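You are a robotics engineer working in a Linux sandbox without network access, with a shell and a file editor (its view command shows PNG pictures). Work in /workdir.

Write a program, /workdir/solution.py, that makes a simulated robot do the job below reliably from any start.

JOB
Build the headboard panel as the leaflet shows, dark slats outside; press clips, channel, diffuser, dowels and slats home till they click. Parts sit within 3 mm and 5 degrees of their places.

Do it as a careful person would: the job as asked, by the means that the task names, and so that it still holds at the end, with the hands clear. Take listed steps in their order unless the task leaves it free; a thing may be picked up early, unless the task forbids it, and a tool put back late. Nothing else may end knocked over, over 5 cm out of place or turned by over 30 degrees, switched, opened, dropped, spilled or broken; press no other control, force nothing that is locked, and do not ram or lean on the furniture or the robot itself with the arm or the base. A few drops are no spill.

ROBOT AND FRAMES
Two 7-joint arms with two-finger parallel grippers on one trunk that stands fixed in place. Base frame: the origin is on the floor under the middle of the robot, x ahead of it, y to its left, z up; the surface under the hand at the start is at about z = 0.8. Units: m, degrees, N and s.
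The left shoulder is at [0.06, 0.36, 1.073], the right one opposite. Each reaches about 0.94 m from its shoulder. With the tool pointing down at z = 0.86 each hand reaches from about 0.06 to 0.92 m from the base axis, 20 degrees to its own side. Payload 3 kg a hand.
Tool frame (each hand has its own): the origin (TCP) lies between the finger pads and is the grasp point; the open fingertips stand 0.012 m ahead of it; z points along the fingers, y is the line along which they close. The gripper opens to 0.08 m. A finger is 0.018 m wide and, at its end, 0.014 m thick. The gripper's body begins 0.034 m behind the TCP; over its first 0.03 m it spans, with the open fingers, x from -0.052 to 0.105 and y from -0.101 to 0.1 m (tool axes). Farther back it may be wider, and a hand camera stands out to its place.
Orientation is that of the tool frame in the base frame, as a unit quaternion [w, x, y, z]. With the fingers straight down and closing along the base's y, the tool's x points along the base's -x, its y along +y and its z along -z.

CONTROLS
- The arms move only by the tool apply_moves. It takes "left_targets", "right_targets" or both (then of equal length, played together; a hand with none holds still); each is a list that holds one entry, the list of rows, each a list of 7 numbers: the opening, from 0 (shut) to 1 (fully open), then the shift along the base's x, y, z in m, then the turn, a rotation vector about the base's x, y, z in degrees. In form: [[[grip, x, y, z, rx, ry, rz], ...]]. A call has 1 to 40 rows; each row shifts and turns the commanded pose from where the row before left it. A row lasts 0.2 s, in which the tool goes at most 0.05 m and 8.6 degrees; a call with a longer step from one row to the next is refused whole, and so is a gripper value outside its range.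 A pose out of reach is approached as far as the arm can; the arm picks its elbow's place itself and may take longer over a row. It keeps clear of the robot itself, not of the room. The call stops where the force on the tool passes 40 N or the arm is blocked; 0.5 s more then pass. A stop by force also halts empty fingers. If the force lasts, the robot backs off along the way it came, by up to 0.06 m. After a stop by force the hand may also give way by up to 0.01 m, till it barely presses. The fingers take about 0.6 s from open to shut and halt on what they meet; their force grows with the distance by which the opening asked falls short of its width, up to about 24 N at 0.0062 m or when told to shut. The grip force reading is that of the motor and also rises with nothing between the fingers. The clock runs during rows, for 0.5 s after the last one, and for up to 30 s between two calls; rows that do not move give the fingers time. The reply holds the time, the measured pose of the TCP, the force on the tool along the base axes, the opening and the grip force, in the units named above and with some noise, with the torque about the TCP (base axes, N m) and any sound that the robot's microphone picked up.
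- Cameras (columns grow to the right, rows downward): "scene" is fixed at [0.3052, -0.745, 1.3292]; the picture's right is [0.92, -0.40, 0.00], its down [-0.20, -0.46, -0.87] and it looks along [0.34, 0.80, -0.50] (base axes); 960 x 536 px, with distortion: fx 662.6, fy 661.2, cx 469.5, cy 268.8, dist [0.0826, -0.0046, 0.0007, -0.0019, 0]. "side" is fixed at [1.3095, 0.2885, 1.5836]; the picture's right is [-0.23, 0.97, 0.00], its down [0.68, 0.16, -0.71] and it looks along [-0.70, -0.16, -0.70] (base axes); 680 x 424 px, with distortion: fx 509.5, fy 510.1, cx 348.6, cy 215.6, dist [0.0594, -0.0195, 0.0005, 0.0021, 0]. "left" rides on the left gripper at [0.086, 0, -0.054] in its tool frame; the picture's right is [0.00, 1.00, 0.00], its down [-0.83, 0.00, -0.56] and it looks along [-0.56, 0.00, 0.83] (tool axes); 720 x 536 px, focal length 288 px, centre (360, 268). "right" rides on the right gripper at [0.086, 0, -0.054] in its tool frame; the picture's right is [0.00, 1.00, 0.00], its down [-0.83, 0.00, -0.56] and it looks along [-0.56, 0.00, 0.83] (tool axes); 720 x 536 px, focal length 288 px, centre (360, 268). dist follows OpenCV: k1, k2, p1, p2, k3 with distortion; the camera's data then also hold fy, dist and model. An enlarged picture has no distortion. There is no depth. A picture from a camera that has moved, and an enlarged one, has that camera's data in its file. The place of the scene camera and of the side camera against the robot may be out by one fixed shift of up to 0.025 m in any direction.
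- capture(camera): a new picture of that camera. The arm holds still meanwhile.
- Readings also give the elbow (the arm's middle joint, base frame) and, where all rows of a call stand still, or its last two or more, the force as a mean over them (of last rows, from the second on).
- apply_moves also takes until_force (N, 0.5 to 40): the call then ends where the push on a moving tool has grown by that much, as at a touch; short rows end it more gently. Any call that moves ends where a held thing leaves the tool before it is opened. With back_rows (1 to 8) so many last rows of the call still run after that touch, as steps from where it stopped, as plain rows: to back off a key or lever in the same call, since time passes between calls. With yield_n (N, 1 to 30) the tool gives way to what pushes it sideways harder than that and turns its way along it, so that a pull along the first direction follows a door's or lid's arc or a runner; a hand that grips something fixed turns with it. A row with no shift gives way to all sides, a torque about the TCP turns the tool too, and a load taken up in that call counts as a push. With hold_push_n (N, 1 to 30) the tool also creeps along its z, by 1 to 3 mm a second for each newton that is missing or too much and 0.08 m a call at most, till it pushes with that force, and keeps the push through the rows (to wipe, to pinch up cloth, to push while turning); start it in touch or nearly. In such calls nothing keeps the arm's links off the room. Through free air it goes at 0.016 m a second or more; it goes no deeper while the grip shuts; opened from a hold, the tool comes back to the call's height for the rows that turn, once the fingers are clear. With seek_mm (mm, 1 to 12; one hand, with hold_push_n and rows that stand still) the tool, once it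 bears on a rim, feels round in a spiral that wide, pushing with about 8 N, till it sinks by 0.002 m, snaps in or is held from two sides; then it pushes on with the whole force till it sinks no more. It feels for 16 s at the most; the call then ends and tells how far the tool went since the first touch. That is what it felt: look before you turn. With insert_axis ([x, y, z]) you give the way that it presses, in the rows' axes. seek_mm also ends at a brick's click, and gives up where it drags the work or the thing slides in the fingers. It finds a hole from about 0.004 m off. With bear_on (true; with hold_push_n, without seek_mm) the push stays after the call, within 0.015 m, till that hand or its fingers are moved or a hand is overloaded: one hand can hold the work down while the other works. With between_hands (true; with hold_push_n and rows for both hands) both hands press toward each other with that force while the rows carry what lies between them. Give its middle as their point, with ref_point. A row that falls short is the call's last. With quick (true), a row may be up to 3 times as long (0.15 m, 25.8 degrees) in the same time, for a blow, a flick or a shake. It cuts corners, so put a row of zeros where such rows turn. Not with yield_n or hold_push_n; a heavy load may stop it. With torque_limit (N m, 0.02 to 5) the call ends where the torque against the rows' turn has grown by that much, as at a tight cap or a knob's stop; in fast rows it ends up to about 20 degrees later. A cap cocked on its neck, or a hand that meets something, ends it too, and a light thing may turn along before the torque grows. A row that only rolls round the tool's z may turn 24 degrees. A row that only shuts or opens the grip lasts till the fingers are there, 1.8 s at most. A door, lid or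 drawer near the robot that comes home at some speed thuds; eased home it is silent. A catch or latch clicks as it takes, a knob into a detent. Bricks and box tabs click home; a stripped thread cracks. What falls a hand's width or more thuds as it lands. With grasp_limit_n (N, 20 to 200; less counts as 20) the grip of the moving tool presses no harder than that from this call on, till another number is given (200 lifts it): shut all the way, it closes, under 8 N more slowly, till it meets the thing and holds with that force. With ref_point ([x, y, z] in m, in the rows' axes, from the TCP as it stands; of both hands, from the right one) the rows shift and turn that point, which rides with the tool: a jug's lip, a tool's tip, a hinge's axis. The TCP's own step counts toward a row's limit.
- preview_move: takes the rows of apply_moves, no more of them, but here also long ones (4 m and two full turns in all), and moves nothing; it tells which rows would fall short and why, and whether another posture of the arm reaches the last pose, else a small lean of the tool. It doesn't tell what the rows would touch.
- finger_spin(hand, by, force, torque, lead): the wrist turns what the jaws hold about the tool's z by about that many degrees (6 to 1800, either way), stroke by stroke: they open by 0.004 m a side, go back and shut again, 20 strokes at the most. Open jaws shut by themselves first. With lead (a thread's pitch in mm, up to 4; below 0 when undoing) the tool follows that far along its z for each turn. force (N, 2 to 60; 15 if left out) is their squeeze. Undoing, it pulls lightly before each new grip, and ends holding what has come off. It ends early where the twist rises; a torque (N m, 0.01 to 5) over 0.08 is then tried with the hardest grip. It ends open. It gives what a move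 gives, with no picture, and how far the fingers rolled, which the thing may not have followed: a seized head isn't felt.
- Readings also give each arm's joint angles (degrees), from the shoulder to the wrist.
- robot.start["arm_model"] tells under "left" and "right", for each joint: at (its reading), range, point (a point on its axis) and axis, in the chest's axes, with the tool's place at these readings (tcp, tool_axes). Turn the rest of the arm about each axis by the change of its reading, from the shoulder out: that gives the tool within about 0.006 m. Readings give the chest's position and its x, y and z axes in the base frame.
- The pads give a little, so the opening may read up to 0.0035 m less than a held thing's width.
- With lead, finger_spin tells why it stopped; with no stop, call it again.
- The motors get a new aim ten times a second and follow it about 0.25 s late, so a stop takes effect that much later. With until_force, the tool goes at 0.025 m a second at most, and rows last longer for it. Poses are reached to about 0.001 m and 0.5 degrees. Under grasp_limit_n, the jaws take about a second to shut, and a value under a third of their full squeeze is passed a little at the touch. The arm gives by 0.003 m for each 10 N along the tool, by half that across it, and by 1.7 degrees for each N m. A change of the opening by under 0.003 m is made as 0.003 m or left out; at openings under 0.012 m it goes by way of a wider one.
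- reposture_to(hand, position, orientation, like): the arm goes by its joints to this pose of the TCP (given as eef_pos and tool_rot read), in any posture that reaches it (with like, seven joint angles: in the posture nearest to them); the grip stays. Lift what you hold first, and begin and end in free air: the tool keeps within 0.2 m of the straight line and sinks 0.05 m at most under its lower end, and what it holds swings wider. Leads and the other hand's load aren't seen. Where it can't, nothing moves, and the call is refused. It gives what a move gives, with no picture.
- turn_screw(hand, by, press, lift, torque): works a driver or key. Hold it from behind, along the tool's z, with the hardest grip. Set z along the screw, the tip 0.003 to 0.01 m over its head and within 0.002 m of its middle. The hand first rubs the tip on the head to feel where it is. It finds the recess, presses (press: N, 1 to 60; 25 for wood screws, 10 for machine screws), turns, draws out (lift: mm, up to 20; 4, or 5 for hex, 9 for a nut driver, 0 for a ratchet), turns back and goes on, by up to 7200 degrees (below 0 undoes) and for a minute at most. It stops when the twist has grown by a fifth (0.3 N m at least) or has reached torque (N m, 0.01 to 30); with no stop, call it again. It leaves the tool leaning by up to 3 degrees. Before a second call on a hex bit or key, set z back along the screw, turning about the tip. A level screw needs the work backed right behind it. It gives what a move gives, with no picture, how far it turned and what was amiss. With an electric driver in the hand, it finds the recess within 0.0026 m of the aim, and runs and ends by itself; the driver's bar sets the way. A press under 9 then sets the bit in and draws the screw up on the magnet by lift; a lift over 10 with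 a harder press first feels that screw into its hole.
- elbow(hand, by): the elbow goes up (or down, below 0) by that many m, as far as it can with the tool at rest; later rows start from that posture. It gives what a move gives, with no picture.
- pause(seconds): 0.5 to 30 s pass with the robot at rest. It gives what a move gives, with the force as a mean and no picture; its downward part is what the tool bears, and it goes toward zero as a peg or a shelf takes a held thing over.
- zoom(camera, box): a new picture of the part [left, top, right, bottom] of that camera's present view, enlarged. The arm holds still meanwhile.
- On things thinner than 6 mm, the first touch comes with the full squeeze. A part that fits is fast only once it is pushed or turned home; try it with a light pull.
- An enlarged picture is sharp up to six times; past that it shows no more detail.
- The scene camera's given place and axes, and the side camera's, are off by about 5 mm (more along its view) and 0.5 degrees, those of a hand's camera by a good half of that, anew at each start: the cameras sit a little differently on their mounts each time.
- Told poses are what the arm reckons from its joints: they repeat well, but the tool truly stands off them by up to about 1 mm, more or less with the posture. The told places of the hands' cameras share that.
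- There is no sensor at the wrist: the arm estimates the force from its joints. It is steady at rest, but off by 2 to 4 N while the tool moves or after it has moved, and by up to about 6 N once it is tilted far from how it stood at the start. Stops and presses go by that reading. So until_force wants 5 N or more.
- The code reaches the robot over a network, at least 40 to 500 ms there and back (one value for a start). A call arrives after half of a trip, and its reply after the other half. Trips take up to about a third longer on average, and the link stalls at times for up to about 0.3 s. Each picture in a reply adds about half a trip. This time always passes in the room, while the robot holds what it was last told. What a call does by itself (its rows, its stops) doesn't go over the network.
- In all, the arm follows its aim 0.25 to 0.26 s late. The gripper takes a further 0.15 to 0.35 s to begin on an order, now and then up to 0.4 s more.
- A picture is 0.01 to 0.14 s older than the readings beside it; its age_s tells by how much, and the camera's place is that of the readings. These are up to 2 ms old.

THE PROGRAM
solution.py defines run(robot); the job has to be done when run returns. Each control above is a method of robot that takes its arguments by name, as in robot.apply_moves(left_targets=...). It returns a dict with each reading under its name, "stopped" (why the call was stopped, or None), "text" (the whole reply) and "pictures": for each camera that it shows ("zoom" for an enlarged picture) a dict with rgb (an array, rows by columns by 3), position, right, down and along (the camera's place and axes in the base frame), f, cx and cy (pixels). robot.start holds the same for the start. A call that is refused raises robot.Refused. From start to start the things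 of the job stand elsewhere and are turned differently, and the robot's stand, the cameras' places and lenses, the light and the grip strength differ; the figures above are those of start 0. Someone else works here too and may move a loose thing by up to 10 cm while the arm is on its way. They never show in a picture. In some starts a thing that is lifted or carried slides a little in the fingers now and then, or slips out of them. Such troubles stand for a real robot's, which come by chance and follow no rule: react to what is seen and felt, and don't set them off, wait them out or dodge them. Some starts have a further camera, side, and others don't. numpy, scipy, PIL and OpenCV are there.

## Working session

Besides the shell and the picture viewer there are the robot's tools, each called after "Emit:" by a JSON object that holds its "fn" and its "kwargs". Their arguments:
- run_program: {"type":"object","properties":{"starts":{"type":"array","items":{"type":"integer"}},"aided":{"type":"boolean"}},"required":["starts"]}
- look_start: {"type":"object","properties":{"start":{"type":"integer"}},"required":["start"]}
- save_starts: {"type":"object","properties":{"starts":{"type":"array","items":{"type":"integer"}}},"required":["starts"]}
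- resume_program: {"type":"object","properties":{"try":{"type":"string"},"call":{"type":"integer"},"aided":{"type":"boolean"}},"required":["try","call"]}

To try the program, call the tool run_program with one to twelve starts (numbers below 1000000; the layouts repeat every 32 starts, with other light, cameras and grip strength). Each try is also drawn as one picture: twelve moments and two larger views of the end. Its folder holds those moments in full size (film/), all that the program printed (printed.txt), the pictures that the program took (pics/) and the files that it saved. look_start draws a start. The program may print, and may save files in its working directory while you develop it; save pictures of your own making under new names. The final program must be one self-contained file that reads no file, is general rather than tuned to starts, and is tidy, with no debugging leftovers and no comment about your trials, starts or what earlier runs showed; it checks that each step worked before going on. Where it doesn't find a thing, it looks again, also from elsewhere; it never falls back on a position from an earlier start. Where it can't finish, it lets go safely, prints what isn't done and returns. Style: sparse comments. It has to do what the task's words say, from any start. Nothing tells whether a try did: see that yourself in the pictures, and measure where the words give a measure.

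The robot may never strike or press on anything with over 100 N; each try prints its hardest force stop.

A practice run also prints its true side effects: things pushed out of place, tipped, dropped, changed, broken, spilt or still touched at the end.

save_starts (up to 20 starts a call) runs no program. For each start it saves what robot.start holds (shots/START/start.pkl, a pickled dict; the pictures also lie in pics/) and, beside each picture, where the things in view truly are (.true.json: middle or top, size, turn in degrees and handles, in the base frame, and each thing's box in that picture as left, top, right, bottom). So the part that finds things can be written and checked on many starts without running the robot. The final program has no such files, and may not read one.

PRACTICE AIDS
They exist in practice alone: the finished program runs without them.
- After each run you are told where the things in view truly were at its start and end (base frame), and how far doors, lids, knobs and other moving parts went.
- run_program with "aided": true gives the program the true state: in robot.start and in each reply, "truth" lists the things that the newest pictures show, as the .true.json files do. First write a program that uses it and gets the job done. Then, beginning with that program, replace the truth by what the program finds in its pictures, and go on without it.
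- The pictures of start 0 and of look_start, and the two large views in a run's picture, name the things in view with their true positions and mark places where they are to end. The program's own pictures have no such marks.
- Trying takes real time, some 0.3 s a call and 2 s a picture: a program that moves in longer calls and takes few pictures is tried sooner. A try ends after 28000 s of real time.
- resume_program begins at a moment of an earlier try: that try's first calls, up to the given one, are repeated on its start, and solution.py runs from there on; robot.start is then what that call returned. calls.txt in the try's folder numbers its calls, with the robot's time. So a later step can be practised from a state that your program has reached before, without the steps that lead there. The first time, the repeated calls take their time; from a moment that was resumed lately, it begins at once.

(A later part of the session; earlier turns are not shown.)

View /workdir/m1.png

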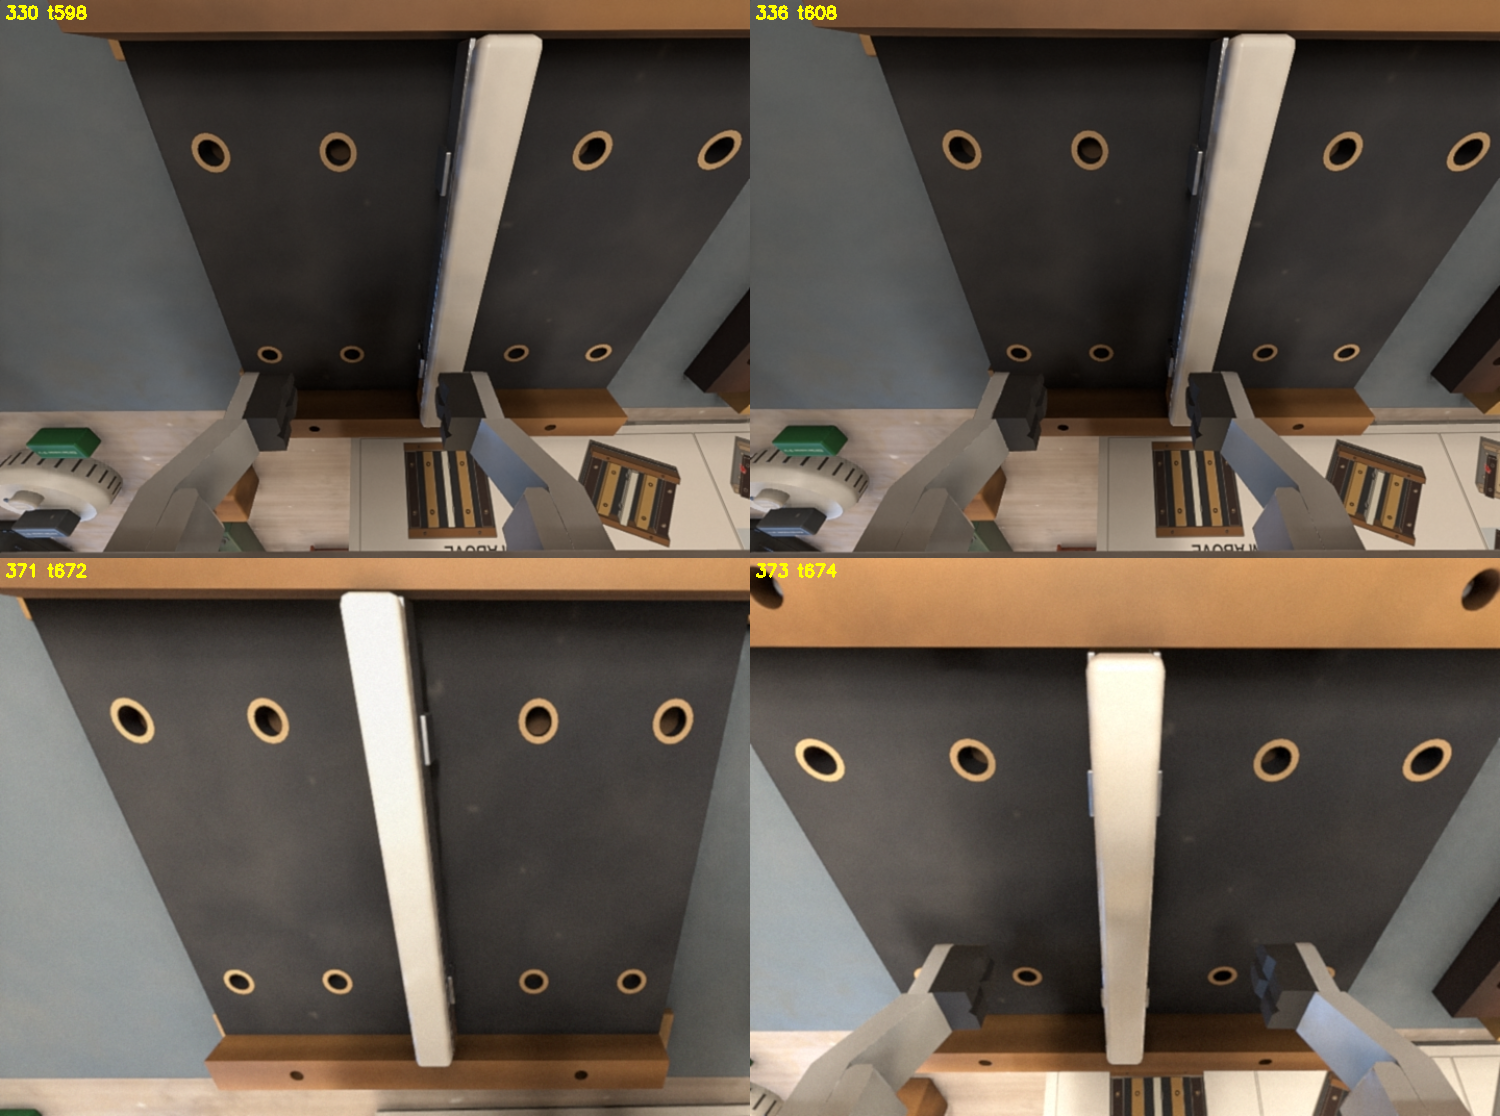

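View /workdir/m2.png

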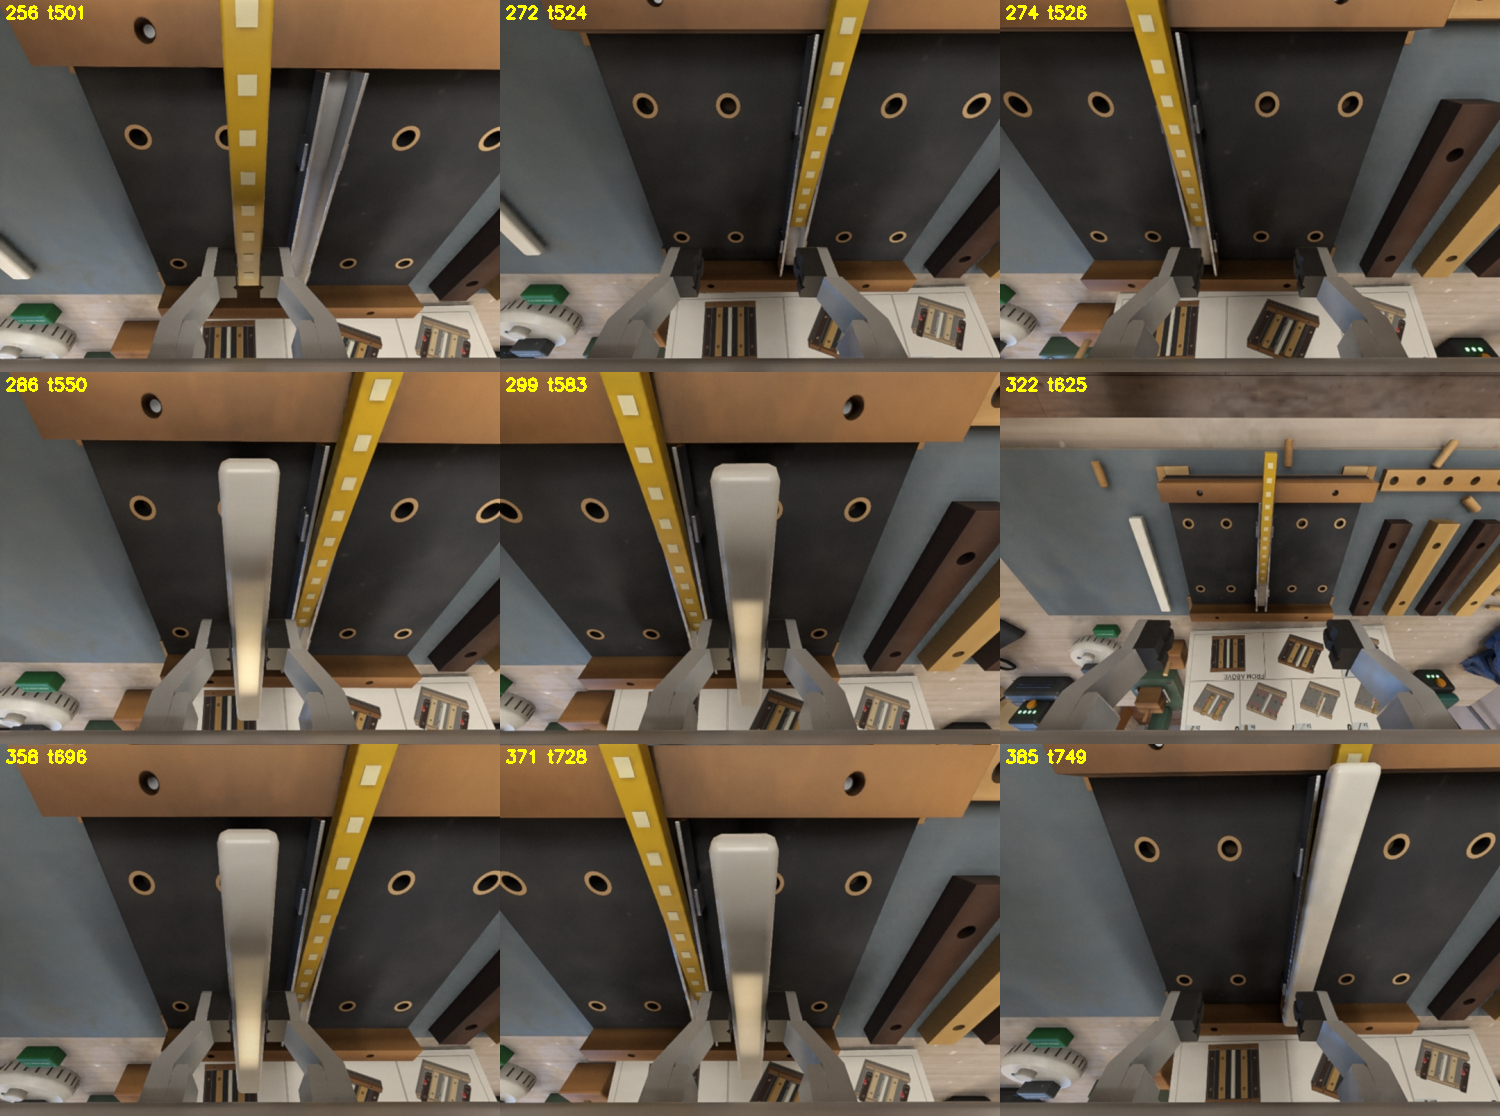

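```bash
cd /workdir && cat src/b_fit.py | sed -n 1,228p; grep -n "class View" -A50 src/a_core.py; cat dev.py
```

```text
def blocked(points, eye, middles, halves):
    """Whether the line of sight from each point to the eye passes through one of the boxes."""
    if not len(middles):
        return np.zeros(len(points), bool)
    d = (eye - points)[:, None]
    d = np.where(abs(d) < 1e-9, 1e-9, d)
    a, b = (middles - halves - points[:, None]) / d, (middles + halves - points[:, None]) / d
    enter, leave = np.minimum(a, b).max(-1), np.maximum(a, b).min(-1)
    return ((enter < leave) & (leave > 0) & (enter < 1)).any(1)


def behind_fingers(view, points, margin=0.3 * MM):
    w = view.opening / 2 / MM
    boxes = MM * np.array([box for s in (-1, 1) for box in (
        (0, s * (w + 7), 2, 9, 6.6, 8), (0, s * (w + 12), -10, 9.5, 6, 4), (0, s * (w + 18), -26, 11, 10, 12))]
                          + [(0, 0, -70, 14, 101, 36)])
    local = view.tool.inv()
    return blocked(local @ points, local @ view.camera.p, boxes[:, :3], boxes[:, 3:] + margin)


class Shape:
    """Edge model in mm, x along the part: boxes with rounded edges, holes along z, or a rod."""

    def __init__(self, name, size, boxes=None, bevel=0.3, holes=(), rod=False, tone=(0, 0, 0), spread=(.3, .13, .04)):
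        self.name, self.size, self.rod = name, MM * vec(*size), rod
        self.long, self.reversible = size[0] > 100, boxes is None
        self.tone, self.spread = np.float32(tone), np.float32(spread)
        boxes = np.reshape([(0, 0, 0, *size, bevel)] if boxes is None else boxes, (-1, 7)) * MM
        self.middles, self.halves, self.bevels = boxes[:, :3], boxes[:, 3:6] / 2, boxes[:, 6]
        self.holes = np.reshape(holes, (-1, 5)) * MM
        self.corners = np.array([[x, y, z] for x in (-.5, .5) for y in (-.5, .5) for z in (-.5, .5)]) * self.size
        rows = []
        for middle, half, radius in zip(self.middles, self.halves, self.bevels):
            for along, a, b in (np.roll(np.eye(3), -k, 0) for k in range(3)):
                reach = half @ along - radius
                count = int(np.clip(np.sqrt(abs(reach) / MM) * 3, 0, 30))
                for t in (np.arange(count) + 0.5) / count * 2 - 1:
                    for u, v in ((a, b), (a, -b), (-a, b), (-a, -b)):
                        core = middle + along * t * reach + (u + v) * (half - radius)
                        rows.append([*core, *along, *u, *v, radius])
        self.rows = np.reshape(rows, (-1, 13))

    def edges(self, eye):
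        """Points and directions of the edges seen from the eye, in the part's frame."""
        if self.rod:
            return self.rod_edges(eye)
        core, along, u, v, radius = np.split(self.rows, [3, 6, 9, 12], 1)
        fu, fv = ((eye - core) * u).sum(1, keepdims=True), ((eye - core) * v).sum(1, keepdims=True)
        crease = (fu > 0) & (fv > 0)
        normal = unit(np.where(crease, u + v, abs(fv) * u + abs(fu) * v))
        keep = (((fu > 0) | (fv > 0)) & ~(crease & (radius > 1.5 * MM)))[:, 0]
        points, along = (core + radius * normal)[keep], along[keep]
        outside = points + 0.3 * MM * normal[keep]
        for x, y, radius, low, high in self.holes:
            ring, tangent = circle(20)
            ring = vec(x, y, high if eye[2] > 0 else low) + radius * ring
            points, along = np.r_[points, ring], np.r_[along, tangent]
            outside = np.r_[outside, ring + 0.3 * MM * np.sign(eye[2]) * UP]
        seen = ~blocked(outside, eye, self.middles, self.halves - 0.3 * self.bevels[:, None])
        return points[seen], along[seen]

    def rod_edges(self, eye):
        half, radius, chamfer = self.size[0] / 2, self.size[1] / 2, self.bevels[0]
        across = vec(0, eye[1], eye[2])
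        cosine = min(radius / np.linalg.norm(across), 1.0)
        toward = unit(across)
        aside = np.cross([1, 0, 0], toward) * np.sqrt(1 - cosine ** 2)
        xs = np.linspace(-1, 1, 12)[:, None] * vec(half - 2 * chamfer, 0, 0)
        points = [xs + radius * (cosine * toward + s * aside) for s in (-1, 1)]
        along = [np.tile(vec(1, 0, 0), (24, 1))]
        ring, tangent = (np.roll(a, 1, 1) for a in circle(24))
        for s in (-1, 1):
            for x, r, flat in ((half, radius - chamfer, True), (half - chamfer, radius, False)):
                rim = vec(s * x, 0, 0) + r * ring
                sight = unit(eye - rim)
                end, side = s * sight[:, 0], (sight * ring).sum(1)
                seen = (end + side > 0) & (end < 0) if flat else (end + side > 0) != (side > 0)
                seen |= flat & (end > 0)
                points.append(rim[seen])
                along.append(tangent[seen])
        return np.concatenate(points), np.concatenate(along)


def as_it_lies(shape, pose):
    """The frame and size of a part, a long one's turned about its length so that z is up."""
    quarter = rx(-90 * round(np.degrees(np.arctan2(*pose.R[2, 1:])) / 90) * shape.long)
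    return Pose(pose.p, pose.R @ quarter), abs(shape.size @ quarter)


def circle(count):
    a = np.linspace(0, 2 * np.pi, count, endpoint=False)
    return np.stack([np.cos(a), np.sin(a), 0 * a], -1), np.stack([-np.sin(a), np.cos(a), 0 * a], -1)


def seek_edges(view, points, along, reach):
    """For each model point the nearest strong edge across it: its pixel, normal and weight."""
    uv, depth = view.project(points)
    tangent = unit(view.project(points + 0.1 * MM * along)[0] - uv)
    normal = tangent[:, ::-1] * [1, -1]
    scale = view.f / depth
    span = np.maximum(reach * scale, 2.5)
    steps = np.linspace(-1, 1, 21)
    sigma = max(np.median(span) / 8, 0.8)
    line = uv[:, None] + normal[:, None] * (span[:, None] * steps)[..., None]
    blur = 2 ** (round(2 * np.log2(sigma)) / 2)
    colour = sum(view.colours(line + tangent[:, None] * k * 1.5 * sigma, blur) for k in (-1, 0, 1)) / 3 + 4
    colour = colour ** 1.5 / (3 * colour.mean(1, keepdims=True))
    slope = np.linalg.norm(np.gradient(colour, axis=1), axis=-1) * (10 * sigma / span)[:, None]
    peak = (slope[:, 1:-1] >= slope[:, :-2]) & (slope[:, 1:-1] >= slope[:, 2:])
    k = 1 + (peak * slope[:, 1:-1] * np.exp(-1.5 * steps[1:-1] ** 2)).argmax(1)
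    a, b, c = (slope[np.arange(len(k)), k + d] for d in (-1, 0, 1))
    offset = (steps[k] + 0.1 * np.clip((a - c) / (2 * (a - 2 * b + c) - 1e-9), -0.5, 0.5)) * span
    weight = peak.any(1) * b ** 2 / (b ** 2 + 0.12 ** 2) * view.inside(line[:, 0]) * view.inside(line[:, -1])
    return uv + normal * offset[:, None], normal, weight


class Thing:
    def __init__(self, shape, pose, worth=1.0):
        self.shape, self.pose, self.worth = shape, pose, worth
        self.moved, self.observer = False, None

    @property
    def top(self):
        return (self.pose @ self.shape.corners)[:, 2].max()

    def distance(self, points):
        """Distance of the points from the thing's hull, below zero inside."""
        gaps = abs(self.pose.inv() @ points)
        if self.shape.rod:
            gaps = np.stack([gaps[..., 0], np.hypot(gaps[..., 1], gaps[..., 2])], -1)
        gaps = gaps - self.shape.size[:gaps.shape[-1]] / 2
        return np.linalg.norm(np.maximum(gaps, 0), axis=-1) + np.minimum(gaps.max(-1), 0)

    def hides(self, points, eye, margin=-0.5 * MM):
        local = self.pose.inv()
        return blocked(local @ points, local @ eye, self.shape.middles, self.shape.halves + margin)

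    def covers(self, points, margin=0.0):
        """Whether the points lie over or under the thing."""
        outline = cv2.convexHull(np.float32(self.pose @ self.shape.corners)[:, :2].copy())[:, 0]
        inward = unit(np.roll(outline, -1, 0) - outline)[:, ::-1] * [-1, 1]
        return (points[..., :2] @ inward.T - (outline * inward).sum(1) > -margin).all(-1)


def in_sight(view, points, others=()):
    seen = view.inside(view.project(points)[0], 4) & ~behind_fingers(view, points)
    for thing in others:
        seen &= ~thing.hides(points, view.camera.p)
    return seen


def visible_edges(shape, pose, view, others=()):
    points, along = shape.edges(pose.inv() @ view.camera.p)
    points, along = pose @ points, along @ pose.R.T
    seen = in_sight(view, points, others)
    return points[seen], along[seen]


def support(shape, pose, views, blur, shifts=np.zeros((1, 3)), others=()):
    """Share of the edges that the pictures show, for each shift; edges along and across count alike."""
    sums, counts = np.zeros((2, len(shifts))), np.zeros((2, 1))
    for view in views:
        points, along = visible_edges(shape, pose, view, others)
        if len(points) < 5:
            continue
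        uv, depth = view.project(points)
        du, dv = (view.project(points + 0.1 * MM * along)[0] - uv).T
        layer = np.round(np.arctan2(du, -dv) / (np.pi / 8)).astype(int) % 8
        u, v = np.round(view.project(points + shifts[:, None])[0]).astype(int).T
        found = view.strokes(blur * view.f / np.median(depth))[layer[:, None], v.clip(0, HEIGHT - 1), u.clip(0, WIDTH - 1)]
        lengthwise = abs(along @ pose.R[:, 0]) > 0.999
        sums += [found[lengthwise].sum(0), found[~lengthwise].sum(0)]
        counts += [[lengthwise.sum()], [(~lengthwise).sum()]]
    return (sums / (counts + 2)).mean(0) / 255


def fit_pose(shape, pose, views, reaches=(3, 1.5, 0.8, 0.5), slack=(20, 20, 20, 20, 20, 20), others=()):
    """Refines a pose on the pictures' edges; slack (mm, degrees; axes as it lies) ties it to where it began.

    Returns the pose and the share of the model's edges that were found.
    """
    prior, axes = pose, as_it_lies(shape, pose)[0].R
    stiffness = np.diag(1 / vec(*slack) ** 2)
    quality = 0.0
    for reach in np.repeat(reaches, 2):
        J, gaps, weights = [], [], []
        for view in views:
            points, along = visible_edges(shape, pose, view, others)
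            if len(points) < 5:
                continue
            target, normal, weight = seek_edges(view, points, along, reach * MM)
            uv, depth = view.project(points)
            slant = ((uv - view.centre) * normal).sum(1, keepdims=True) / view.f
            push = np.c_[normal, -slant] @ view.camera.R.T @ axes
            lever = (points - pose.p) @ axes / MM
            J.append(np.c_[push, np.radians(np.cross(lever, push))])
            gaps.append(((target - uv) * normal).sum(1) * depth / view.f / MM)
            weights.append(weight)
        if not J:
            return pose, 0.0
        J, gaps, weights = map(np.concatenate, (J, gaps, weights))
        drift = np.r_[(pose.p - prior.p) @ axes / MM, rotvec(pose.R @ prior.R.T) @ axes]
        step = np.zeros(6)
        for _ in range(4):
            w = weights / (1 + ((gaps - J @ step) / (0.35 * reach)) ** 2) / (0.6 * reach) ** 2
            step = np.linalg.solve(J.T @ (w[:, None] * J) + stiffness, J.T @ (w * gaps) - stiffness @ drift)
        pose = Pose(pose.p + axes @ step[:3] * MM, turn(axes @ step[3:]) @ pose.R)
        quality = np.mean(weights * np.exp(-((gaps - J @ step) / max(0.4, reach / 2)) ** 2))
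    return pose, quality


RAIL = Shape("rail", (250, 22, 22), holes=[(x, 0, 3.7, -11, 11) for x in (-78, 78)], tone=(-.17, .82, .02))
CLIP = Shape("clip", (15.8, 22.6, 15.8), [(0, 0, -6.05, 15.75, 18.9, 3.6, 0.15), (0, -10.38, 0, 15.75, 1.85, 15.7, 0.15),
                                          (0, 10.38, 0, 15.75, 1.85, 15.7, 0.15)], holes=[(0, 0, 3.5, -7.85, -4.25)],
             tone=(0, .07, -.02), spread=(.7, .12, .04))
CHANNEL = Shape("channel", (190, 18, 15), [(0, 0, -6.6, 190, 14.4, 1.8, 0.4), (0, -8.1, 0, 190, 1.8, 15, 0.5),
                                           (0, 8.1, 0, 190, 1.8, 15, 0.5)], tone=(.1, 0, -.03), spread=(.6, .2, .04))
BAR = Shape("diode bar", (186, 12, 8), [(0, 0, 0, 186, 12.3, 8, 1)] + [(15 * k - 82.5, 0, 4.6, 5.2, 5.2, 0, 0) for k in range(12)],
            tone=(.55, 1.3, .38), spread=(.3, .5, .18))
DIFFUSER = Shape("diffuser", (190, 18, 13), [(0, 0, 1.3, 190, 18, 10.4, 3.2), (0, 0, -4, 188, 13.8, 5, 1.0)],
                 tone=(.73, .19, 0), spread=(.2, .07, .03))
DOWEL = Shape("dowel", (30, 10, 10), bevel=1.25, rod=True, tone=(.25, .76, .07), spread=(.4, .13, .04))
PALE = Shape("pale slat", (190, 30, 18), holes=[(x, 0, 5.7, -9, 9) for x in (-60, 60)], tone=(.35, .79, .10))
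DARK = Shape("dark slat", (190, 30, 18), holes=[(x, 0, 5.7, -9, 9) for x in (-60, 60)], tone=(-.55, .55, -.07),
             spread=(.3, .16, .045))
RACK = Shape("rack", (265, 25.5, 10), holes=[(34 * k - 119, 0, 5.5, -5, 5) for k in range(8)], tone=(.38, .74, .07))


97:class View:
98-    """A hand camera's picture together with the pose of that hand."""
99-
100-    def __init__(self, picture, tool, hand):
101-        self.rgb = picture["rgb"]
102-        self.f, self.centre = picture["f"], vec(picture["cx"], picture["cy"]) - 0.5
103-        self.tool, self.opening, self.neutral = tool, hand.width, hand.neutral
104-        self.camera = tool @ hand.mount
105-        self.cache = {}
106-
107-    def project(self, points):
108-        q = (points - self.camera.p) @ self.camera.R
109-        depth = np.maximum(q[..., 2], 1e-3)
110-        return self.centre + self.f * q[..., :2] / depth[..., None], depth
111-
112-    def inside(self, uv, margin=2):
113-        return ((uv > margin) & (uv < vec(WIDTH, HEIGHT) - 1 - margin)).all(-1)
114-
115-    def smooth(self, sigma):
116-        return cv2.GaussianBlur(self.rgb.astype(np.float32), (0, 0), sigma)
117-
118-    def colours(self, uv, sigma=0.7):
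119-        """The blurred picture's colours at these pixels."""
120-        key = round(max(float(sigma), 0.6), 1)
121-        if key not in self.cache:
122-            self.cache[key] = np.uint16(self.smooth(key) * 256)
123-        return sample(self.cache[key], uv) / np.float32(256)
124-
125-    def likeness(self, shape, uv, shade=0.0):
126-        """How well the colours at these pixels suit the part, from 0 to 1, allowing for shade and burnt-out channels."""
127-        rgb = self.colours(uv)
128-        gaps = np.log(rgb + 4) - np.float32(self.neutral + shape.tone) @ np.linalg.inv(TONES)
129-        gaps = np.where(rgb > 247, gaps.max(-1, keepdims=True), gaps) @ TONES
130-        gaps[..., 0] -= np.clip(gaps[..., 0], -shade, min(shade, 0.2))
131-        return np.exp(-0.1 * ((gaps / shape.spread) ** 2).sum(-1) ** 1.5)
132-
133-    def strokes(self, radius):
134-        """Edge strength (up to 255) in eight directions, spread over the radius in pixels."""
135-        key = ("strokes", int(max(round(radius), 1)))
136-        if key not in self.cache:
137-            sigma = max(key[1] / 3, 1)
138-            a, b = edge_field(self.smooth(sigma), 0.1 / sigma ** 0.5)
139-            kernel = cv2.getStructuringElement(cv2.MORPH_ELLIPSE, (2 * key[1] + 1,) * 2)
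140-            layers = (np.maximum(a * np.cos(t) + b * np.sin(t), 0) ** 3 / (a * a + b * b + 1e-6)
141-                      for t in np.arange(8, dtype=np.float32) * np.float32(np.pi / 4))
142-            self.cache[key] = np.array([cv2.GaussianBlur(cv2.dilate(np.uint8(m * 255 + 0.5), kernel), (0, 0), key[1] / 2) for m in layers])
143-        return self.cache[key]
144-
145-
146-def edge_field(rgb, faint):
147-    """Cosine and sine of twice the edges' direction, scaled by their strength (at most 1)."""
import pickle,glob,json,sys
import numpy as np
src=''.join(open(f).read() for f in sorted(glob.glob('/workdir/src/[a-y]_*.py')))
src+=open('/workdir/spy.py').read()
exec(compile(src,'/workdir/solution.py','exec'),globals())
log=print
from montage import montage
np.set_printoptions(precision=2,suppress=True,linewidth=170)
class H0:
    def __init__(s,w,m,n=0): s.width=w; s.mount=m; s.neutral=n
def unpack(d,mount=None):
    v=View(d,Pose(d['tp'],d['tR']),H0(d['op'],mount or (Pose(d['mp'],d['mR']) if 'mp' in d else Pose(LENS,LENS_AXES)))); v.d=d; return v
def truth(s):
    T={}
    for f in glob.glob(f'/workdir/shots/{s}/pics/*.true.json'):
        for t in json.load(open(f))['things']: T[(t['name'],tuple(t['centre']))]=t
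    return list(T.values())
def overlay(v,items,r=1):
    im=v.rgb.copy()
    for sh,p in items:
        P,T=visible_edges(sh,p,v)
        for u in v.project(P)[0]: cv2.circle(im,(int(round(u[0]*4)),int(round(u[1]*4))),r*4+2,(255,0,255),-1,cv2.LINE_AA,2)
    return im
def told_view(png,mount,w=.08):
    from PIL import Image
    j=json.load(open(png[:-3]+'json')); j['rgb']=np.array(Image.open(png).convert('RGB'))
    R=Rotation.from_matrix(np.array([j['right'],j['down'],j['along']]).T@LENS_AXES.T).as_matrix()
    return View(j,Pose(j['position']-R@LENS,R),H0(w,mount))
def show(p): return '%s yaw %.1f rv %s'%(np.round(p.p*1e3,1),p.yaw,np.round(rotvec(rz(-p.yaw)@p.R)[:2],1))
```

```bash
cd /workdir && sed -n 1,225p src/e_find.py; sed -n 1,60p src/g_plan.py; grep -n "FITTINGS\b" -B1 -A12 src/*.py | sed -n 1,30p
```

```text
MAT, TABLE = -18 * MM, -27 * MM
AREA = vec(-0.2, -0.66), vec(0.28, 0.70)


def mat_tone(views, board):
    """Colour of the mat, which serves as the camera's grey card."""
    grid = level_grid((-0.14, -0.42), (0.13, 0.42), 5 * MM, MAT).reshape(-1, 3)
    points = board @ grid[abs(grid[:, 1]) > 0.15]
    rgb = np.concatenate([v.colours(v.project(points[in_sight(v, points)])[0]) for v in views])
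    found = np.log(rgb + 4) @ TONES
    return np.median(found[found[:, 1] < np.percentile(found[:, 1], 40)], 0)


def plan_view(views, grid, layers):
    """Mean over the pictures of what layers(view, pixels) gives on a level grid; steep views count most."""
    total, weights = np.zeros(grid.shape, np.float32), np.full(grid.shape[:2], 1e-3, np.float32)
    coarse = grid[::8, ::8]
    for view in views:
        seen = in_sight(view, coarse.reshape(-1, 3)).reshape(coarse.shape[:2])
        seen = ndi.binary_erosion(seen, border_value=1) * unit(view.camera.p - coarse)[..., 2] ** 6
        weight = np.kron(np.float32(seen), np.ones((8, 8), np.float32))[:len(grid), :grid.shape[1]]
        for box in ndi.find_objects(np.uint8(weight > 0)):
            total[box] += np.dstack(layers(view, view.project(grid[box])[0])) * weight[box][..., None]
            weights[box] += weight[box]
    return total / weights[..., None]


def outlines(maps, length, width, angles):
    """Places (row, column, angle) where a rectangle's edges and colour show, the best first."""
    rows, columns = np.nonzero(cv2.blur(maps[..., 2], (int(width),) * 2) > 0.25)
    if not len(rows):
        return []
    spots, found = np.c_[columns, rows].astype(float), []
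    half_length, half_width = int(round(length / 2)), int(round(width / 2))
    for angle in angles:
        c, s = np.cos(np.radians(angle)), np.sin(np.radians(angle))
        axes = np.array([[s, c], [c, -s]])
        low, high = (spots @ axes.T).min(0) - width, (spots @ axes.T).max(0) + width
        a, b, colour = cv2.split(cv2.warpAffine(maps, np.c_[axes, -low], tuple(np.int32(high - low))))
        lengthwise = a * np.float32(c * c - s * s) - b * np.float32(2 * c * s)
        sides = cv2.blur(lengthwise, (2 * half_length + 1, 1))
        ends = cv2.blur(-lengthwise, (1, 2 * half_width - 1))
        left, right = np.roll(sides, half_width, 0), np.roll(sides, -half_width, 0)
        score = np.minimum(left, right) + 0.3 * (left + right + np.roll(ends, half_length, 1) + np.roll(ends, -half_length, 1))
        score = (score + 0.5) * cv2.blur(colour, (2 * half_length - 1, 2 * half_width - 1))
        for v, u in np.argwhere((score == cv2.dilate(score, np.ones((2 * half_width + 1,) * 2))) & (score > 0.4)):
            found.append((score[v, u], *((vec(u, v) + low) @ axes)[::-1], angle))
    return sorted(found, reverse=True)


def colour_share(shape, pose, views, others, shade):
    pose, size = as_it_lies(shape, pose)
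    top = {DOWEL: 0, CLIP: -6 * MM}.get(shape, size[2] / 2)
    points = pose @ np.array([[x * size[0], y * size[1], top] for x in np.linspace(-.42, .42, 12) for y in (-.25, .25)])
    found = np.concatenate([view.likeness(shape, view.project(points[in_sight(view, points, others)])[0], shade)
                            for view in views])
    return found.sum() / (len(found) + 1)


def proposals(shape, views, board, base, others, roll=0):
    """Poses where the part may lie on this level, the likeliest first."""
    step, turn_step = (1.25 * MM, 15) if shape.rod else (2 * MM, 3)
    size = abs(rx(roll) @ shape.size)
    grid = board @ level_grid(AREA[0], AREA[1] - (0.07 * shape.rod, 0), step, base + size[2] * (0.6 if shape.rod else 1))
    maps = plan_view(views, grid, lambda v, uv: [*edge_field(v.colours(uv, 1), 0.15), v.likeness(shape, uv)])
    for thing in others:
        maps[..., 2][thing.covers(grid)] = 0
    poses = []
    for score, row, column, angle in outlines(maps, *size[:2] / step, range(0, 180, turn_step)):
        pose = board @ Pose([*(AREA[0] + step * vec(row, column)), base + size[2] / 2], rz(angle) @ rx(roll))
        if all(np.linalg.norm((pose.p - p.p) @ p.R / shape.size) > 0.4 or abs(wrap(pose.yaw - p.yaw, 180)) > 3 * turn_step
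               for p in poses):
            poses.append(pose)
        if len(poses) > 30:
            break
    return poses


def clip_proposals(views, board, base, others):
    """Small grey things with edges in all directions."""
    def layers(view, uv):
        a, b = edge_field(view.smooth(1), 0.15)
        return cv2.split(sample(np.dstack([a, b, np.hypot(a, b)]), uv) * view.likeness(CLIP, uv)[..., None].astype(np.float32))

    grid = board @ level_grid(AREA[0], (0.17, AREA[1][1]), 1.5 * MM, base + 8 * MM)
    maps = plan_view(views, grid, layers)
    for thing in others:
        maps[thing.covers(grid, 2 * MM)] = 0
    a, b, strength = cv2.split(cv2.GaussianBlur(maps, (0, 0), 5))
    return [Pose(p, board.R) for p in peaks(strength - np.hypot(a, b), grid, 0.25)]


def upright_proposals(views, board, base, others):
    """Places where the top of a standing dowel shows."""
    grid = board @ level_grid(*AREA, 1.5 * MM, base + DOWEL.size[0])
    colour = plan_view(views, grid, lambda view, uv: [view.likeness(DOWEL, uv, 0.2)] * 3)[..., 0]
    score = ndi.gaussian_filter(colour, 1.5) - ndi.gaussian_filter(colour, 4)
    for thing in others:
        score[thing.covers(grid, 2 * MM)] = 0
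    return [Pose(p - UP * DOWEL.size[0] / 2, ry(90)) for p in peaks(score, grid, 0.2)]


def near(things, pose, distance):
    return [t for t in things if t.covers(pose.p, distance) or t.shape.name == "table"]


def best_views(shape, pose, views, others, count=4):
    points = as_it_lies(shape, pose)[0] @ (shape.corners * [0.9, 0.5, 0] + UP * shape.size[2] * 0.3)
    worth = [in_sight(v, points, others).mean() * unit(v.camera.p - pose.p)[2] ** 2 for v in views]
    return [views[k] for k in np.argsort(worth)[::-1][:count] if worth[k] > 0.25 * max(worth)]


def scan(shape, poses, shifts, views, blur, others=(), count=1):
    """The best of all poses and shifts; at most one for each pose."""
    scores = np.array([support(shape, pose, views, blur, shifts, others) for pose in poses])
    return [poses[k].moved(shifts[scores[k].argmax()]) for k in np.argsort(-scores.max(1))[:count]]


def merit(shape, pose, views, others, blur, shade=0.3):
    return support(shape, pose, views, blur, others=others)[0] * min(colour_share(shape, pose, views, others, shade) / 0.65, 1)


def clip_poses(p):
    """A clip at this place in all the ways in which it may rest."""
    rests = [rz(yaw) @ R for R, span in ((rx(0), 180), (rx(180), 180), (ry(90), 360), (rx(90), 360)) for yaw in range(0, span, 15)]
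    return [Pose(p, R) for R in rests + [ry(tilt) @ R for tilt in (-55, -38, -20, 30) for R in rests[:12]]]


def floor_under(pose, things):
    return max(t.top for t in things if t.shape.name == "table" or t.covers(pose.p) and (
        t.shape.name in ("board", "mat") or t.shape.long and t.top < pose.p[2] - 2 * MM))


def best_fit(shape, fits, views, others, blur):
    """The fit that the pictures bear out best, with its merit; lying flat is preferred where it suits them too."""
    def trust(pose):
        if shape is CLIP and any(t.distance(pose @ (0.7 * shape.corners)).min() < 0 for t in others):
            return 0.7
        if shape.long and pose.R[2, 2] < 0.95:
            return 0.92 if as_it_lies(shape, pose)[0].R[2, 2] > 0.98 else 0.86
        return 1.0

    pose, worth = max(((p, merit(shape, p, views, others, blur) * trust(p)) for p in fits), key=lambda pair: pair[1])
    if shape.rod and worth < 0.7:
        upright = Pose([*pose.p[:2], floor_under(pose, others) + shape.size[0] / 2], ry(90))
        upright = scan(shape, [upright], MM * lattice(steps(21, 1.5), steps(21, 1.5), (0,)), views, 1.2 * MM, others)[0]
        upright = fit_pose(shape, upright, views, (2, 1, 0.6), (1, 3, 3, 0.01, 0.5, 0.5), others)[0]
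        if merit(shape, upright, views, others, blur) > worth:
            return upright, merit(shape, upright, views, others, blur)
    lying, size = as_it_lies(shape, pose)
    flat = Pose([*pose.p[:2], floor_under(pose, others) + size[2] / 2], rz(pose.yaw) @ lying.R.T @ pose.R)
    if abs(flat.p[2] - pose.p[2]) < 4 * MM and (abs(pose.R[2, 0]) < 0.2 if shape.rod else lying.R[2, 2] > 0.96):
        flat = fit_pose(shape, flat, views, (2, 1, 0.6), (3, 3, 0.03, 0.01, 0.01, 3), others)[0]
        flat_worth = merit(shape, flat, views, others, blur) * trust(flat)
        if flat_worth > worth - 0.04:
            return flat, max(worth, flat_worth)
    if shape.rod and abs(pose.R[2, 0]) < 0.7:
        ends = (pose @ Pose([x, 0, 0]) for x in (-13 * MM, 13 * MM))
        pose = pose.moved(UP * np.clip(max(floor_under(end, others) + 4.5 * MM - end.p[2] for end in ends), 0, 3 * MM))
    return pose, worth


def which_way_up(shape, pose, views, others, blur):
    """The best fit of a long part that may have rolled over, or may lean on something."""
    lying, size = as_it_lies(shape, pose)
    fits, span = [pose], 180 if shape.reversible else 360
    for roll in range(0, span, 90):
        rolled = Pose(pose.p + UP * (abs(rx(roll) @ shape.size)[2] - size[2]) / 2, lying.R @ rx(roll))
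        rolled = scan(shape, [rolled], MM * lattice(steps(2, 1), steps(5, 0.5), (0,)) @ lying.R.T, views, 1.2 * blur, others)[0]
        fits.append(fit_pose(shape, rolled, views, (1.2, 0.6), (3, 3, 0.03, 0.01, 0.01, 3), others)[0])
    base = level_frame(pose.R[:, 0])
    leaning = [Pose(pose.p, base @ rx(roll)) for roll in range(-60, span - 60, 15) if 20 < roll % 90 < 70]
    for guess in scan(shape, leaning, MM * lattice((0,), steps(9, 1.5), steps(12, 1.5)) @ base.T, views, MM, others, 3):
        fits.append(fit_pose(shape, guess, views, (2.5, 1.2, 0.8), (5, 4, 4, 3, 3, 2), others)[0])
    return best_fit(shape, fits, views, others, blur)


def refine(shape, pose, views, others):
    """The pose fitted to the survey's pictures, and how well they bear it out."""
    others = near(others, pose, shape.size[0] / 2 + 0.03)
    views = best_views(shape, pose, views, others)
    if len(views) < 2:
        return pose, 0.0
    if shape is CLIP:
        tries = scan(CLIP, clip_poses(pose.p), MM * lattice(steps(12, 2), steps(12, 2), (-9, -4.5, 0)), views, 1.2 * MM, count=7)
    else:
        turns = lattice(steps(10, 5), steps(28, 14)) if shape.rod else lattice(steps(1.2, 1.2), (0,))
        tries = [Pose(pose.p, rz(yaw) @ pose.R @ ry(pitch)) for yaw, pitch in turns]
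        shifts = MM * lattice(steps(6, 2), steps(3, 1.5), steps(6, 2)) @ as_it_lies(shape, pose)[0].R.T
        tries = scan(shape, tries, shifts, views, 1.5 * MM, others, 1 + 2 * shape.rod)
    slack = {DOWEL: (5, 5, 5, 0.01, 15, 10), CLIP: (3, 3, 3, 8, 8, 8)}.get(shape, (5, 5, 5, 4, 4, 3))
    pose, worth = best_fit(shape, [fit_pose(shape, p, views, (3, 1.5, 1), slack, others)[0] for p in tries], views, others, MM)
    return which_way_up(shape, pose, views, others, MM) if shape.long and pose.R[2, 2] < 0.9 and worth > 0.25 else (pose, worth)


def refine_close(shape, pose, views, others):
    """The pose fitted to close pictures, and how well they bear it out."""
    slack = {DOWEL: (5, 5, 5, 0.01, 15, 10), CLIP: (3, 3, 3, 8, 8, 8)}.get(shape, (5, 5, 5, 8, 4, 3))
    turns = lattice((0,), steps(32, 8)) if shape.rod else lattice(steps(8, 8), steps(1, 1) * (8 if shape is CLIP else 1))
    axes = as_it_lies(shape, pose)[0].R
    tries = [Pose(pose.p, axes @ rx(roll) @ rz(yaw) @ axes.T @ pose.R) for roll, yaw in turns]
    tries = [pose] + scan(shape, tries, MM * lattice(steps(8, 1.3), steps(6, 1.3), steps(6, 1.3)) @ axes.T, views, MM, others, 2)
    if shape is CLIP:
        tries += scan(CLIP, clip_poses(pose.p), MM * lattice(steps(12, 1.5), steps(12, 1.5), steps(4, 2)), views, 1.2 * MM, count=8)
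    fits = [fit_pose(shape, p, views, (2.5, 1.2, 0.6), slack, others)[0] for p in tries]
    pose, worth = best_fit(shape, fits, views, others, 0.4 * MM)
    return which_way_up(shape, pose, views, others, 0.4 * MM) if shape.long else (pose, worth)


def refine_held(shape, held, view):
    """The part's pose between the pads, where it may have slid or pivoted, and how well the picture bears it out."""
    shifts = MM * lattice(steps(45 if shape.long else 9, 1), (0,), steps(8, 1)) @ view.tool.R.T
    pivots = [view.tool @ Pose([0, 0, 0], ry(angle)) @ held for angle in (steps(12, 1.5) if shape.long else steps(24, 6))]
    slack = (3, 0.5, 3, 0.01, 4, 0.5) if shape.rod else (3, 0.5, 2, 0.7, 3, 0.5)
    tries = [view.tool @ held] + scan(shape, pivots, shifts, [view], 0.7 * MM, count=2)
    if shape.rod:
        tries += scan(shape, pivots, shifts / 3, [view], 0.7 * MM, count=2)
    fits = [fit_pose(shape, p, [view], (1.5, 0.8, 0.5), slack) for p in tries]
    merits = [quality ** 2 if shape.rod else support(shape, p, [view], 0.35 * MM)[0] for p, quality in fits]
    doubts = [0.03 * (k > 0) + np.linalg.norm((p.p - tries[0].p) @ view.tool.R * (20 if shape.rod else vec(1, 0, 12)))
              for k, (p, _) in enumerate(fits)]
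    best = np.argmax(np.subtract(merits, doubts))
    return view.tool.inv() @ fits[best][0], merits[best]


# In mm: depths of grip, the grip's place along the part, and the heights over its home at which it is
# still free and at which it has surely entered.
Fitting = namedtuple("Fitting", "bites offset free entered clicks")
FITTINGS = {RAIL: Fitting((15, 11, 7), 0, 16, 12, False),
            CLIP: Fitting((12, 9), 0, 5, 2.5, True),
            CHANNEL: Fitting((11, 8, 5.5), 15, 18, 8, True),
            BAR: Fitting((5,), 15, 4, 1.8, False),
            DIFFUSER: Fitting((8, 5.5), 15, 6, 2.5, True),
            DOWEL: Fitting((12,), 0, 12, 8.5, True),
            PALE: Fitting((11, 8, 5.5), 0, 22, 16, True),
            DARK: Fitting((11, 8, 5.5), 0, 22, 16, True)}
STEPS = [(RAIL, [Pose(MM * vec(x, 0, 11), rz(90)) for x in (108, -108)]),
         (CLIP, [Pose(MM * vec(x, 0, 8)) for x in (55, -55)]),
         (CHANNEL, [Pose(11.5 * MM * UP)]),
         (BAR, [Pose(10 * MM * UP)]),
         (DIFFUSER, [Pose(22.5 * MM * UP)]),
         (DOWEL, [Pose(ring + 3 * MM * UP, ry(90)) for ring in RINGS]),
         (PALE, [Pose(MM * vec(0, y, 9)) for y in (-52, 52)]),
         (DARK, [Pose(MM * vec(0, y, 9)) for y in (-104, 104)])]
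FIXTURES = fixtures()
KEEP_OUT = [Thing(Shape("tools", (300, 700, 70)), Pose(MM * vec(330, -500, 8))),
            Thing(Shape("leaflet", (100, 540, 300)), Pose(MM * vec(305, 110, 78), ry(30)))]
MAT_FRONT, TABLE_FRONT = -0.15, -0.18
BRINK = Thing(Shape("brink", (200, 2400, 200)), Pose([TABLE_FRONT - 0.1, 0, 0]))
CLEARANCE, RIM, HANDS_APART = 42.5 * MM, 19 * MM, 0.12
FINGER = MM * np.array([(x, y, z) for x in np.linspace(-9, 9, 7) for y, z in (
    *((y, 12.4) for y in np.linspace(0, 14.2, 6)), *lattice((0, 7, 14.2), (8.5, 4.5, 0.5)),
    (9, -5.6), (18, -5.6), (23, -9.6), (28, -13.6), (36, -21))])
GRIPPER_BODY = MM * np.r_[lattice((-52, 0, 40), (-101, -50, 0, 50, 101), (-34,)), lattice((80, 105), (-25, 25), (-44,))]
DOWEL_ALONG = Pose((TIP + 3 * MM) * UP, ry(-90))

# Width: what the pads hold, if known; span: what they have to pass; ready: the part can be fitted from this grip.
Grip = namedtuple("Grip", "tool width span liking ready opening margin", defaults=(0.0, 0.0))


def room(points, obstacles):
    """Least distance from the obstacles for each set of points."""
    middle = points.reshape(-1, 3).mean(0)
    radius = np.linalg.norm(points - middle, axis=-1).max() + 0.01
    gaps = [t.distance(points).min(-1) for t in obstacles if t.distance(middle) < radius]
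    return np.min(gaps + [np.full(points.shape[:-2], 0.01)], 0)


def fingers(opening):
    return np.stack([(FINGER + [0, opening / 2, 0]) * [1, side, 1] for side in (-1, 1)])


def leeway(points, obstacles):
    """Room beside the points; the surface under them may be nearer."""
    below, beside = room(points, obstacles), room(points + 4 * MM * UP, obstacles)
    return np.where(below > 0.6 * MM, np.minimum(beside, below + 2.5 * MM), -1.0)


def block(size, step):
    """Points that fill a box of this size."""
    return lattice(*(np.linspace(-s / 2, s / 2, int(s / step) + 2) for s in size))


def frame(x, y):
    y = unit(y - x * (x @ y))
src/g_plan.py-3-Fitting = namedtuple("Fitting", "bites offset free entered clicks")
src/g_plan.py:4:FITTINGS = {RAIL: Fitting((15, 11, 7), 0, 16, 12, False),
src/g_plan.py-5-            CLIP: Fitting((12, 9), 0, 5, 2.5, True),
src/g_plan.py-6-            CHANNEL: Fitting((11, 8, 5.5), 15, 18, 8, True),
src/g_plan.py-7-            BAR: Fitting((5,), 15, 4, 1.8, False),
src/g_plan.py-8-            DIFFUSER: Fitting((8, 5.5), 15, 6, 2.5, True),
src/g_plan.py-9-            DOWEL: Fitting((12,), 0, 12, 8.5, True),
src/g_plan.py-10-            PALE: Fitting((11, 8, 5.5), 0, 22, 16, True),
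src/g_plan.py-11-            DARK: Fitting((11, 8, 5.5), 0, 22, 16, True)}
src/g_plan.py-12-STEPS = [(RAIL, [Pose(MM * vec(x, 0, 11), rz(90)) for x in (108, -108)]),
src/g_plan.py-13-         (CLIP, [Pose(MM * vec(x, 0, 8)) for x in (55, -55)]),
src/g_plan.py-14-         (CHANNEL, [Pose(11.5 * MM * UP)]),
src/g_plan.py-15-         (BAR, [Pose(10 * MM * UP)]),
src/g_plan.py-16-         (DIFFUSER, [Pose(22.5 * MM * UP)]),
--
src/g_plan.py-91-    """Grips across a long part; one that is the wrong way up is best held toward an end, to be passed on."""
src/g_plan.py:92:    shape, fitting = thing.shape, FITTINGS[thing.shape]
src/g_plan.py-93-    pose, size = as_it_lies(shape, thing.pose)
src/g_plan.py-94-    upright, width = thing.pose.R[2, 2] > 0.85, size[1] if pose.R[2, 2] > 0.85 else None
src/g_plan.py-95-    bites = fitting.bites if upright else min(size[2] / MM - 1.5, 17) * vec(1, 0.7, 0.45)
src/g_plan.py-96-    for R, dislike in ((pose.R, 0), (level_frame(pose.R[:, 0]), 1))[:1 + (abs(pose.R[2, 1]) > 0.1)]:
src/g_plan.py-97-        span = abs(R[:, 1] @ pose.R) @ size
src/g_plan.py-98-        for flip, (k, bite), offset, tilt in product((0, 180), enumerate(bites), steps(60, 15), (0, -15)[:1 + (shape is RAIL)]):
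src/g_plan.py-99-            local = Pose(vec(-offset * MM, 0, size[2] / 2 + TIP - bite * MM), ry(tilt) @ DOWN)
src/g_plan.py-100-            awkward = abs(offset - fitting.offset) / 20 if upright or not width else (60 - offset) / 30 + 4 * (offset < 45)
src/g_plan.py-101-            yield Grip(Pose(pose.p, R @ rz(flip)) @ local, width, span, tilt / 12 - dislike - k - awkward,
src/g_plan.py-102-                       upright and abs(offset) <= (60 if shape is RAIL else 30))
src/g_plan.py-103-
src/g_plan.py-104-
--
```

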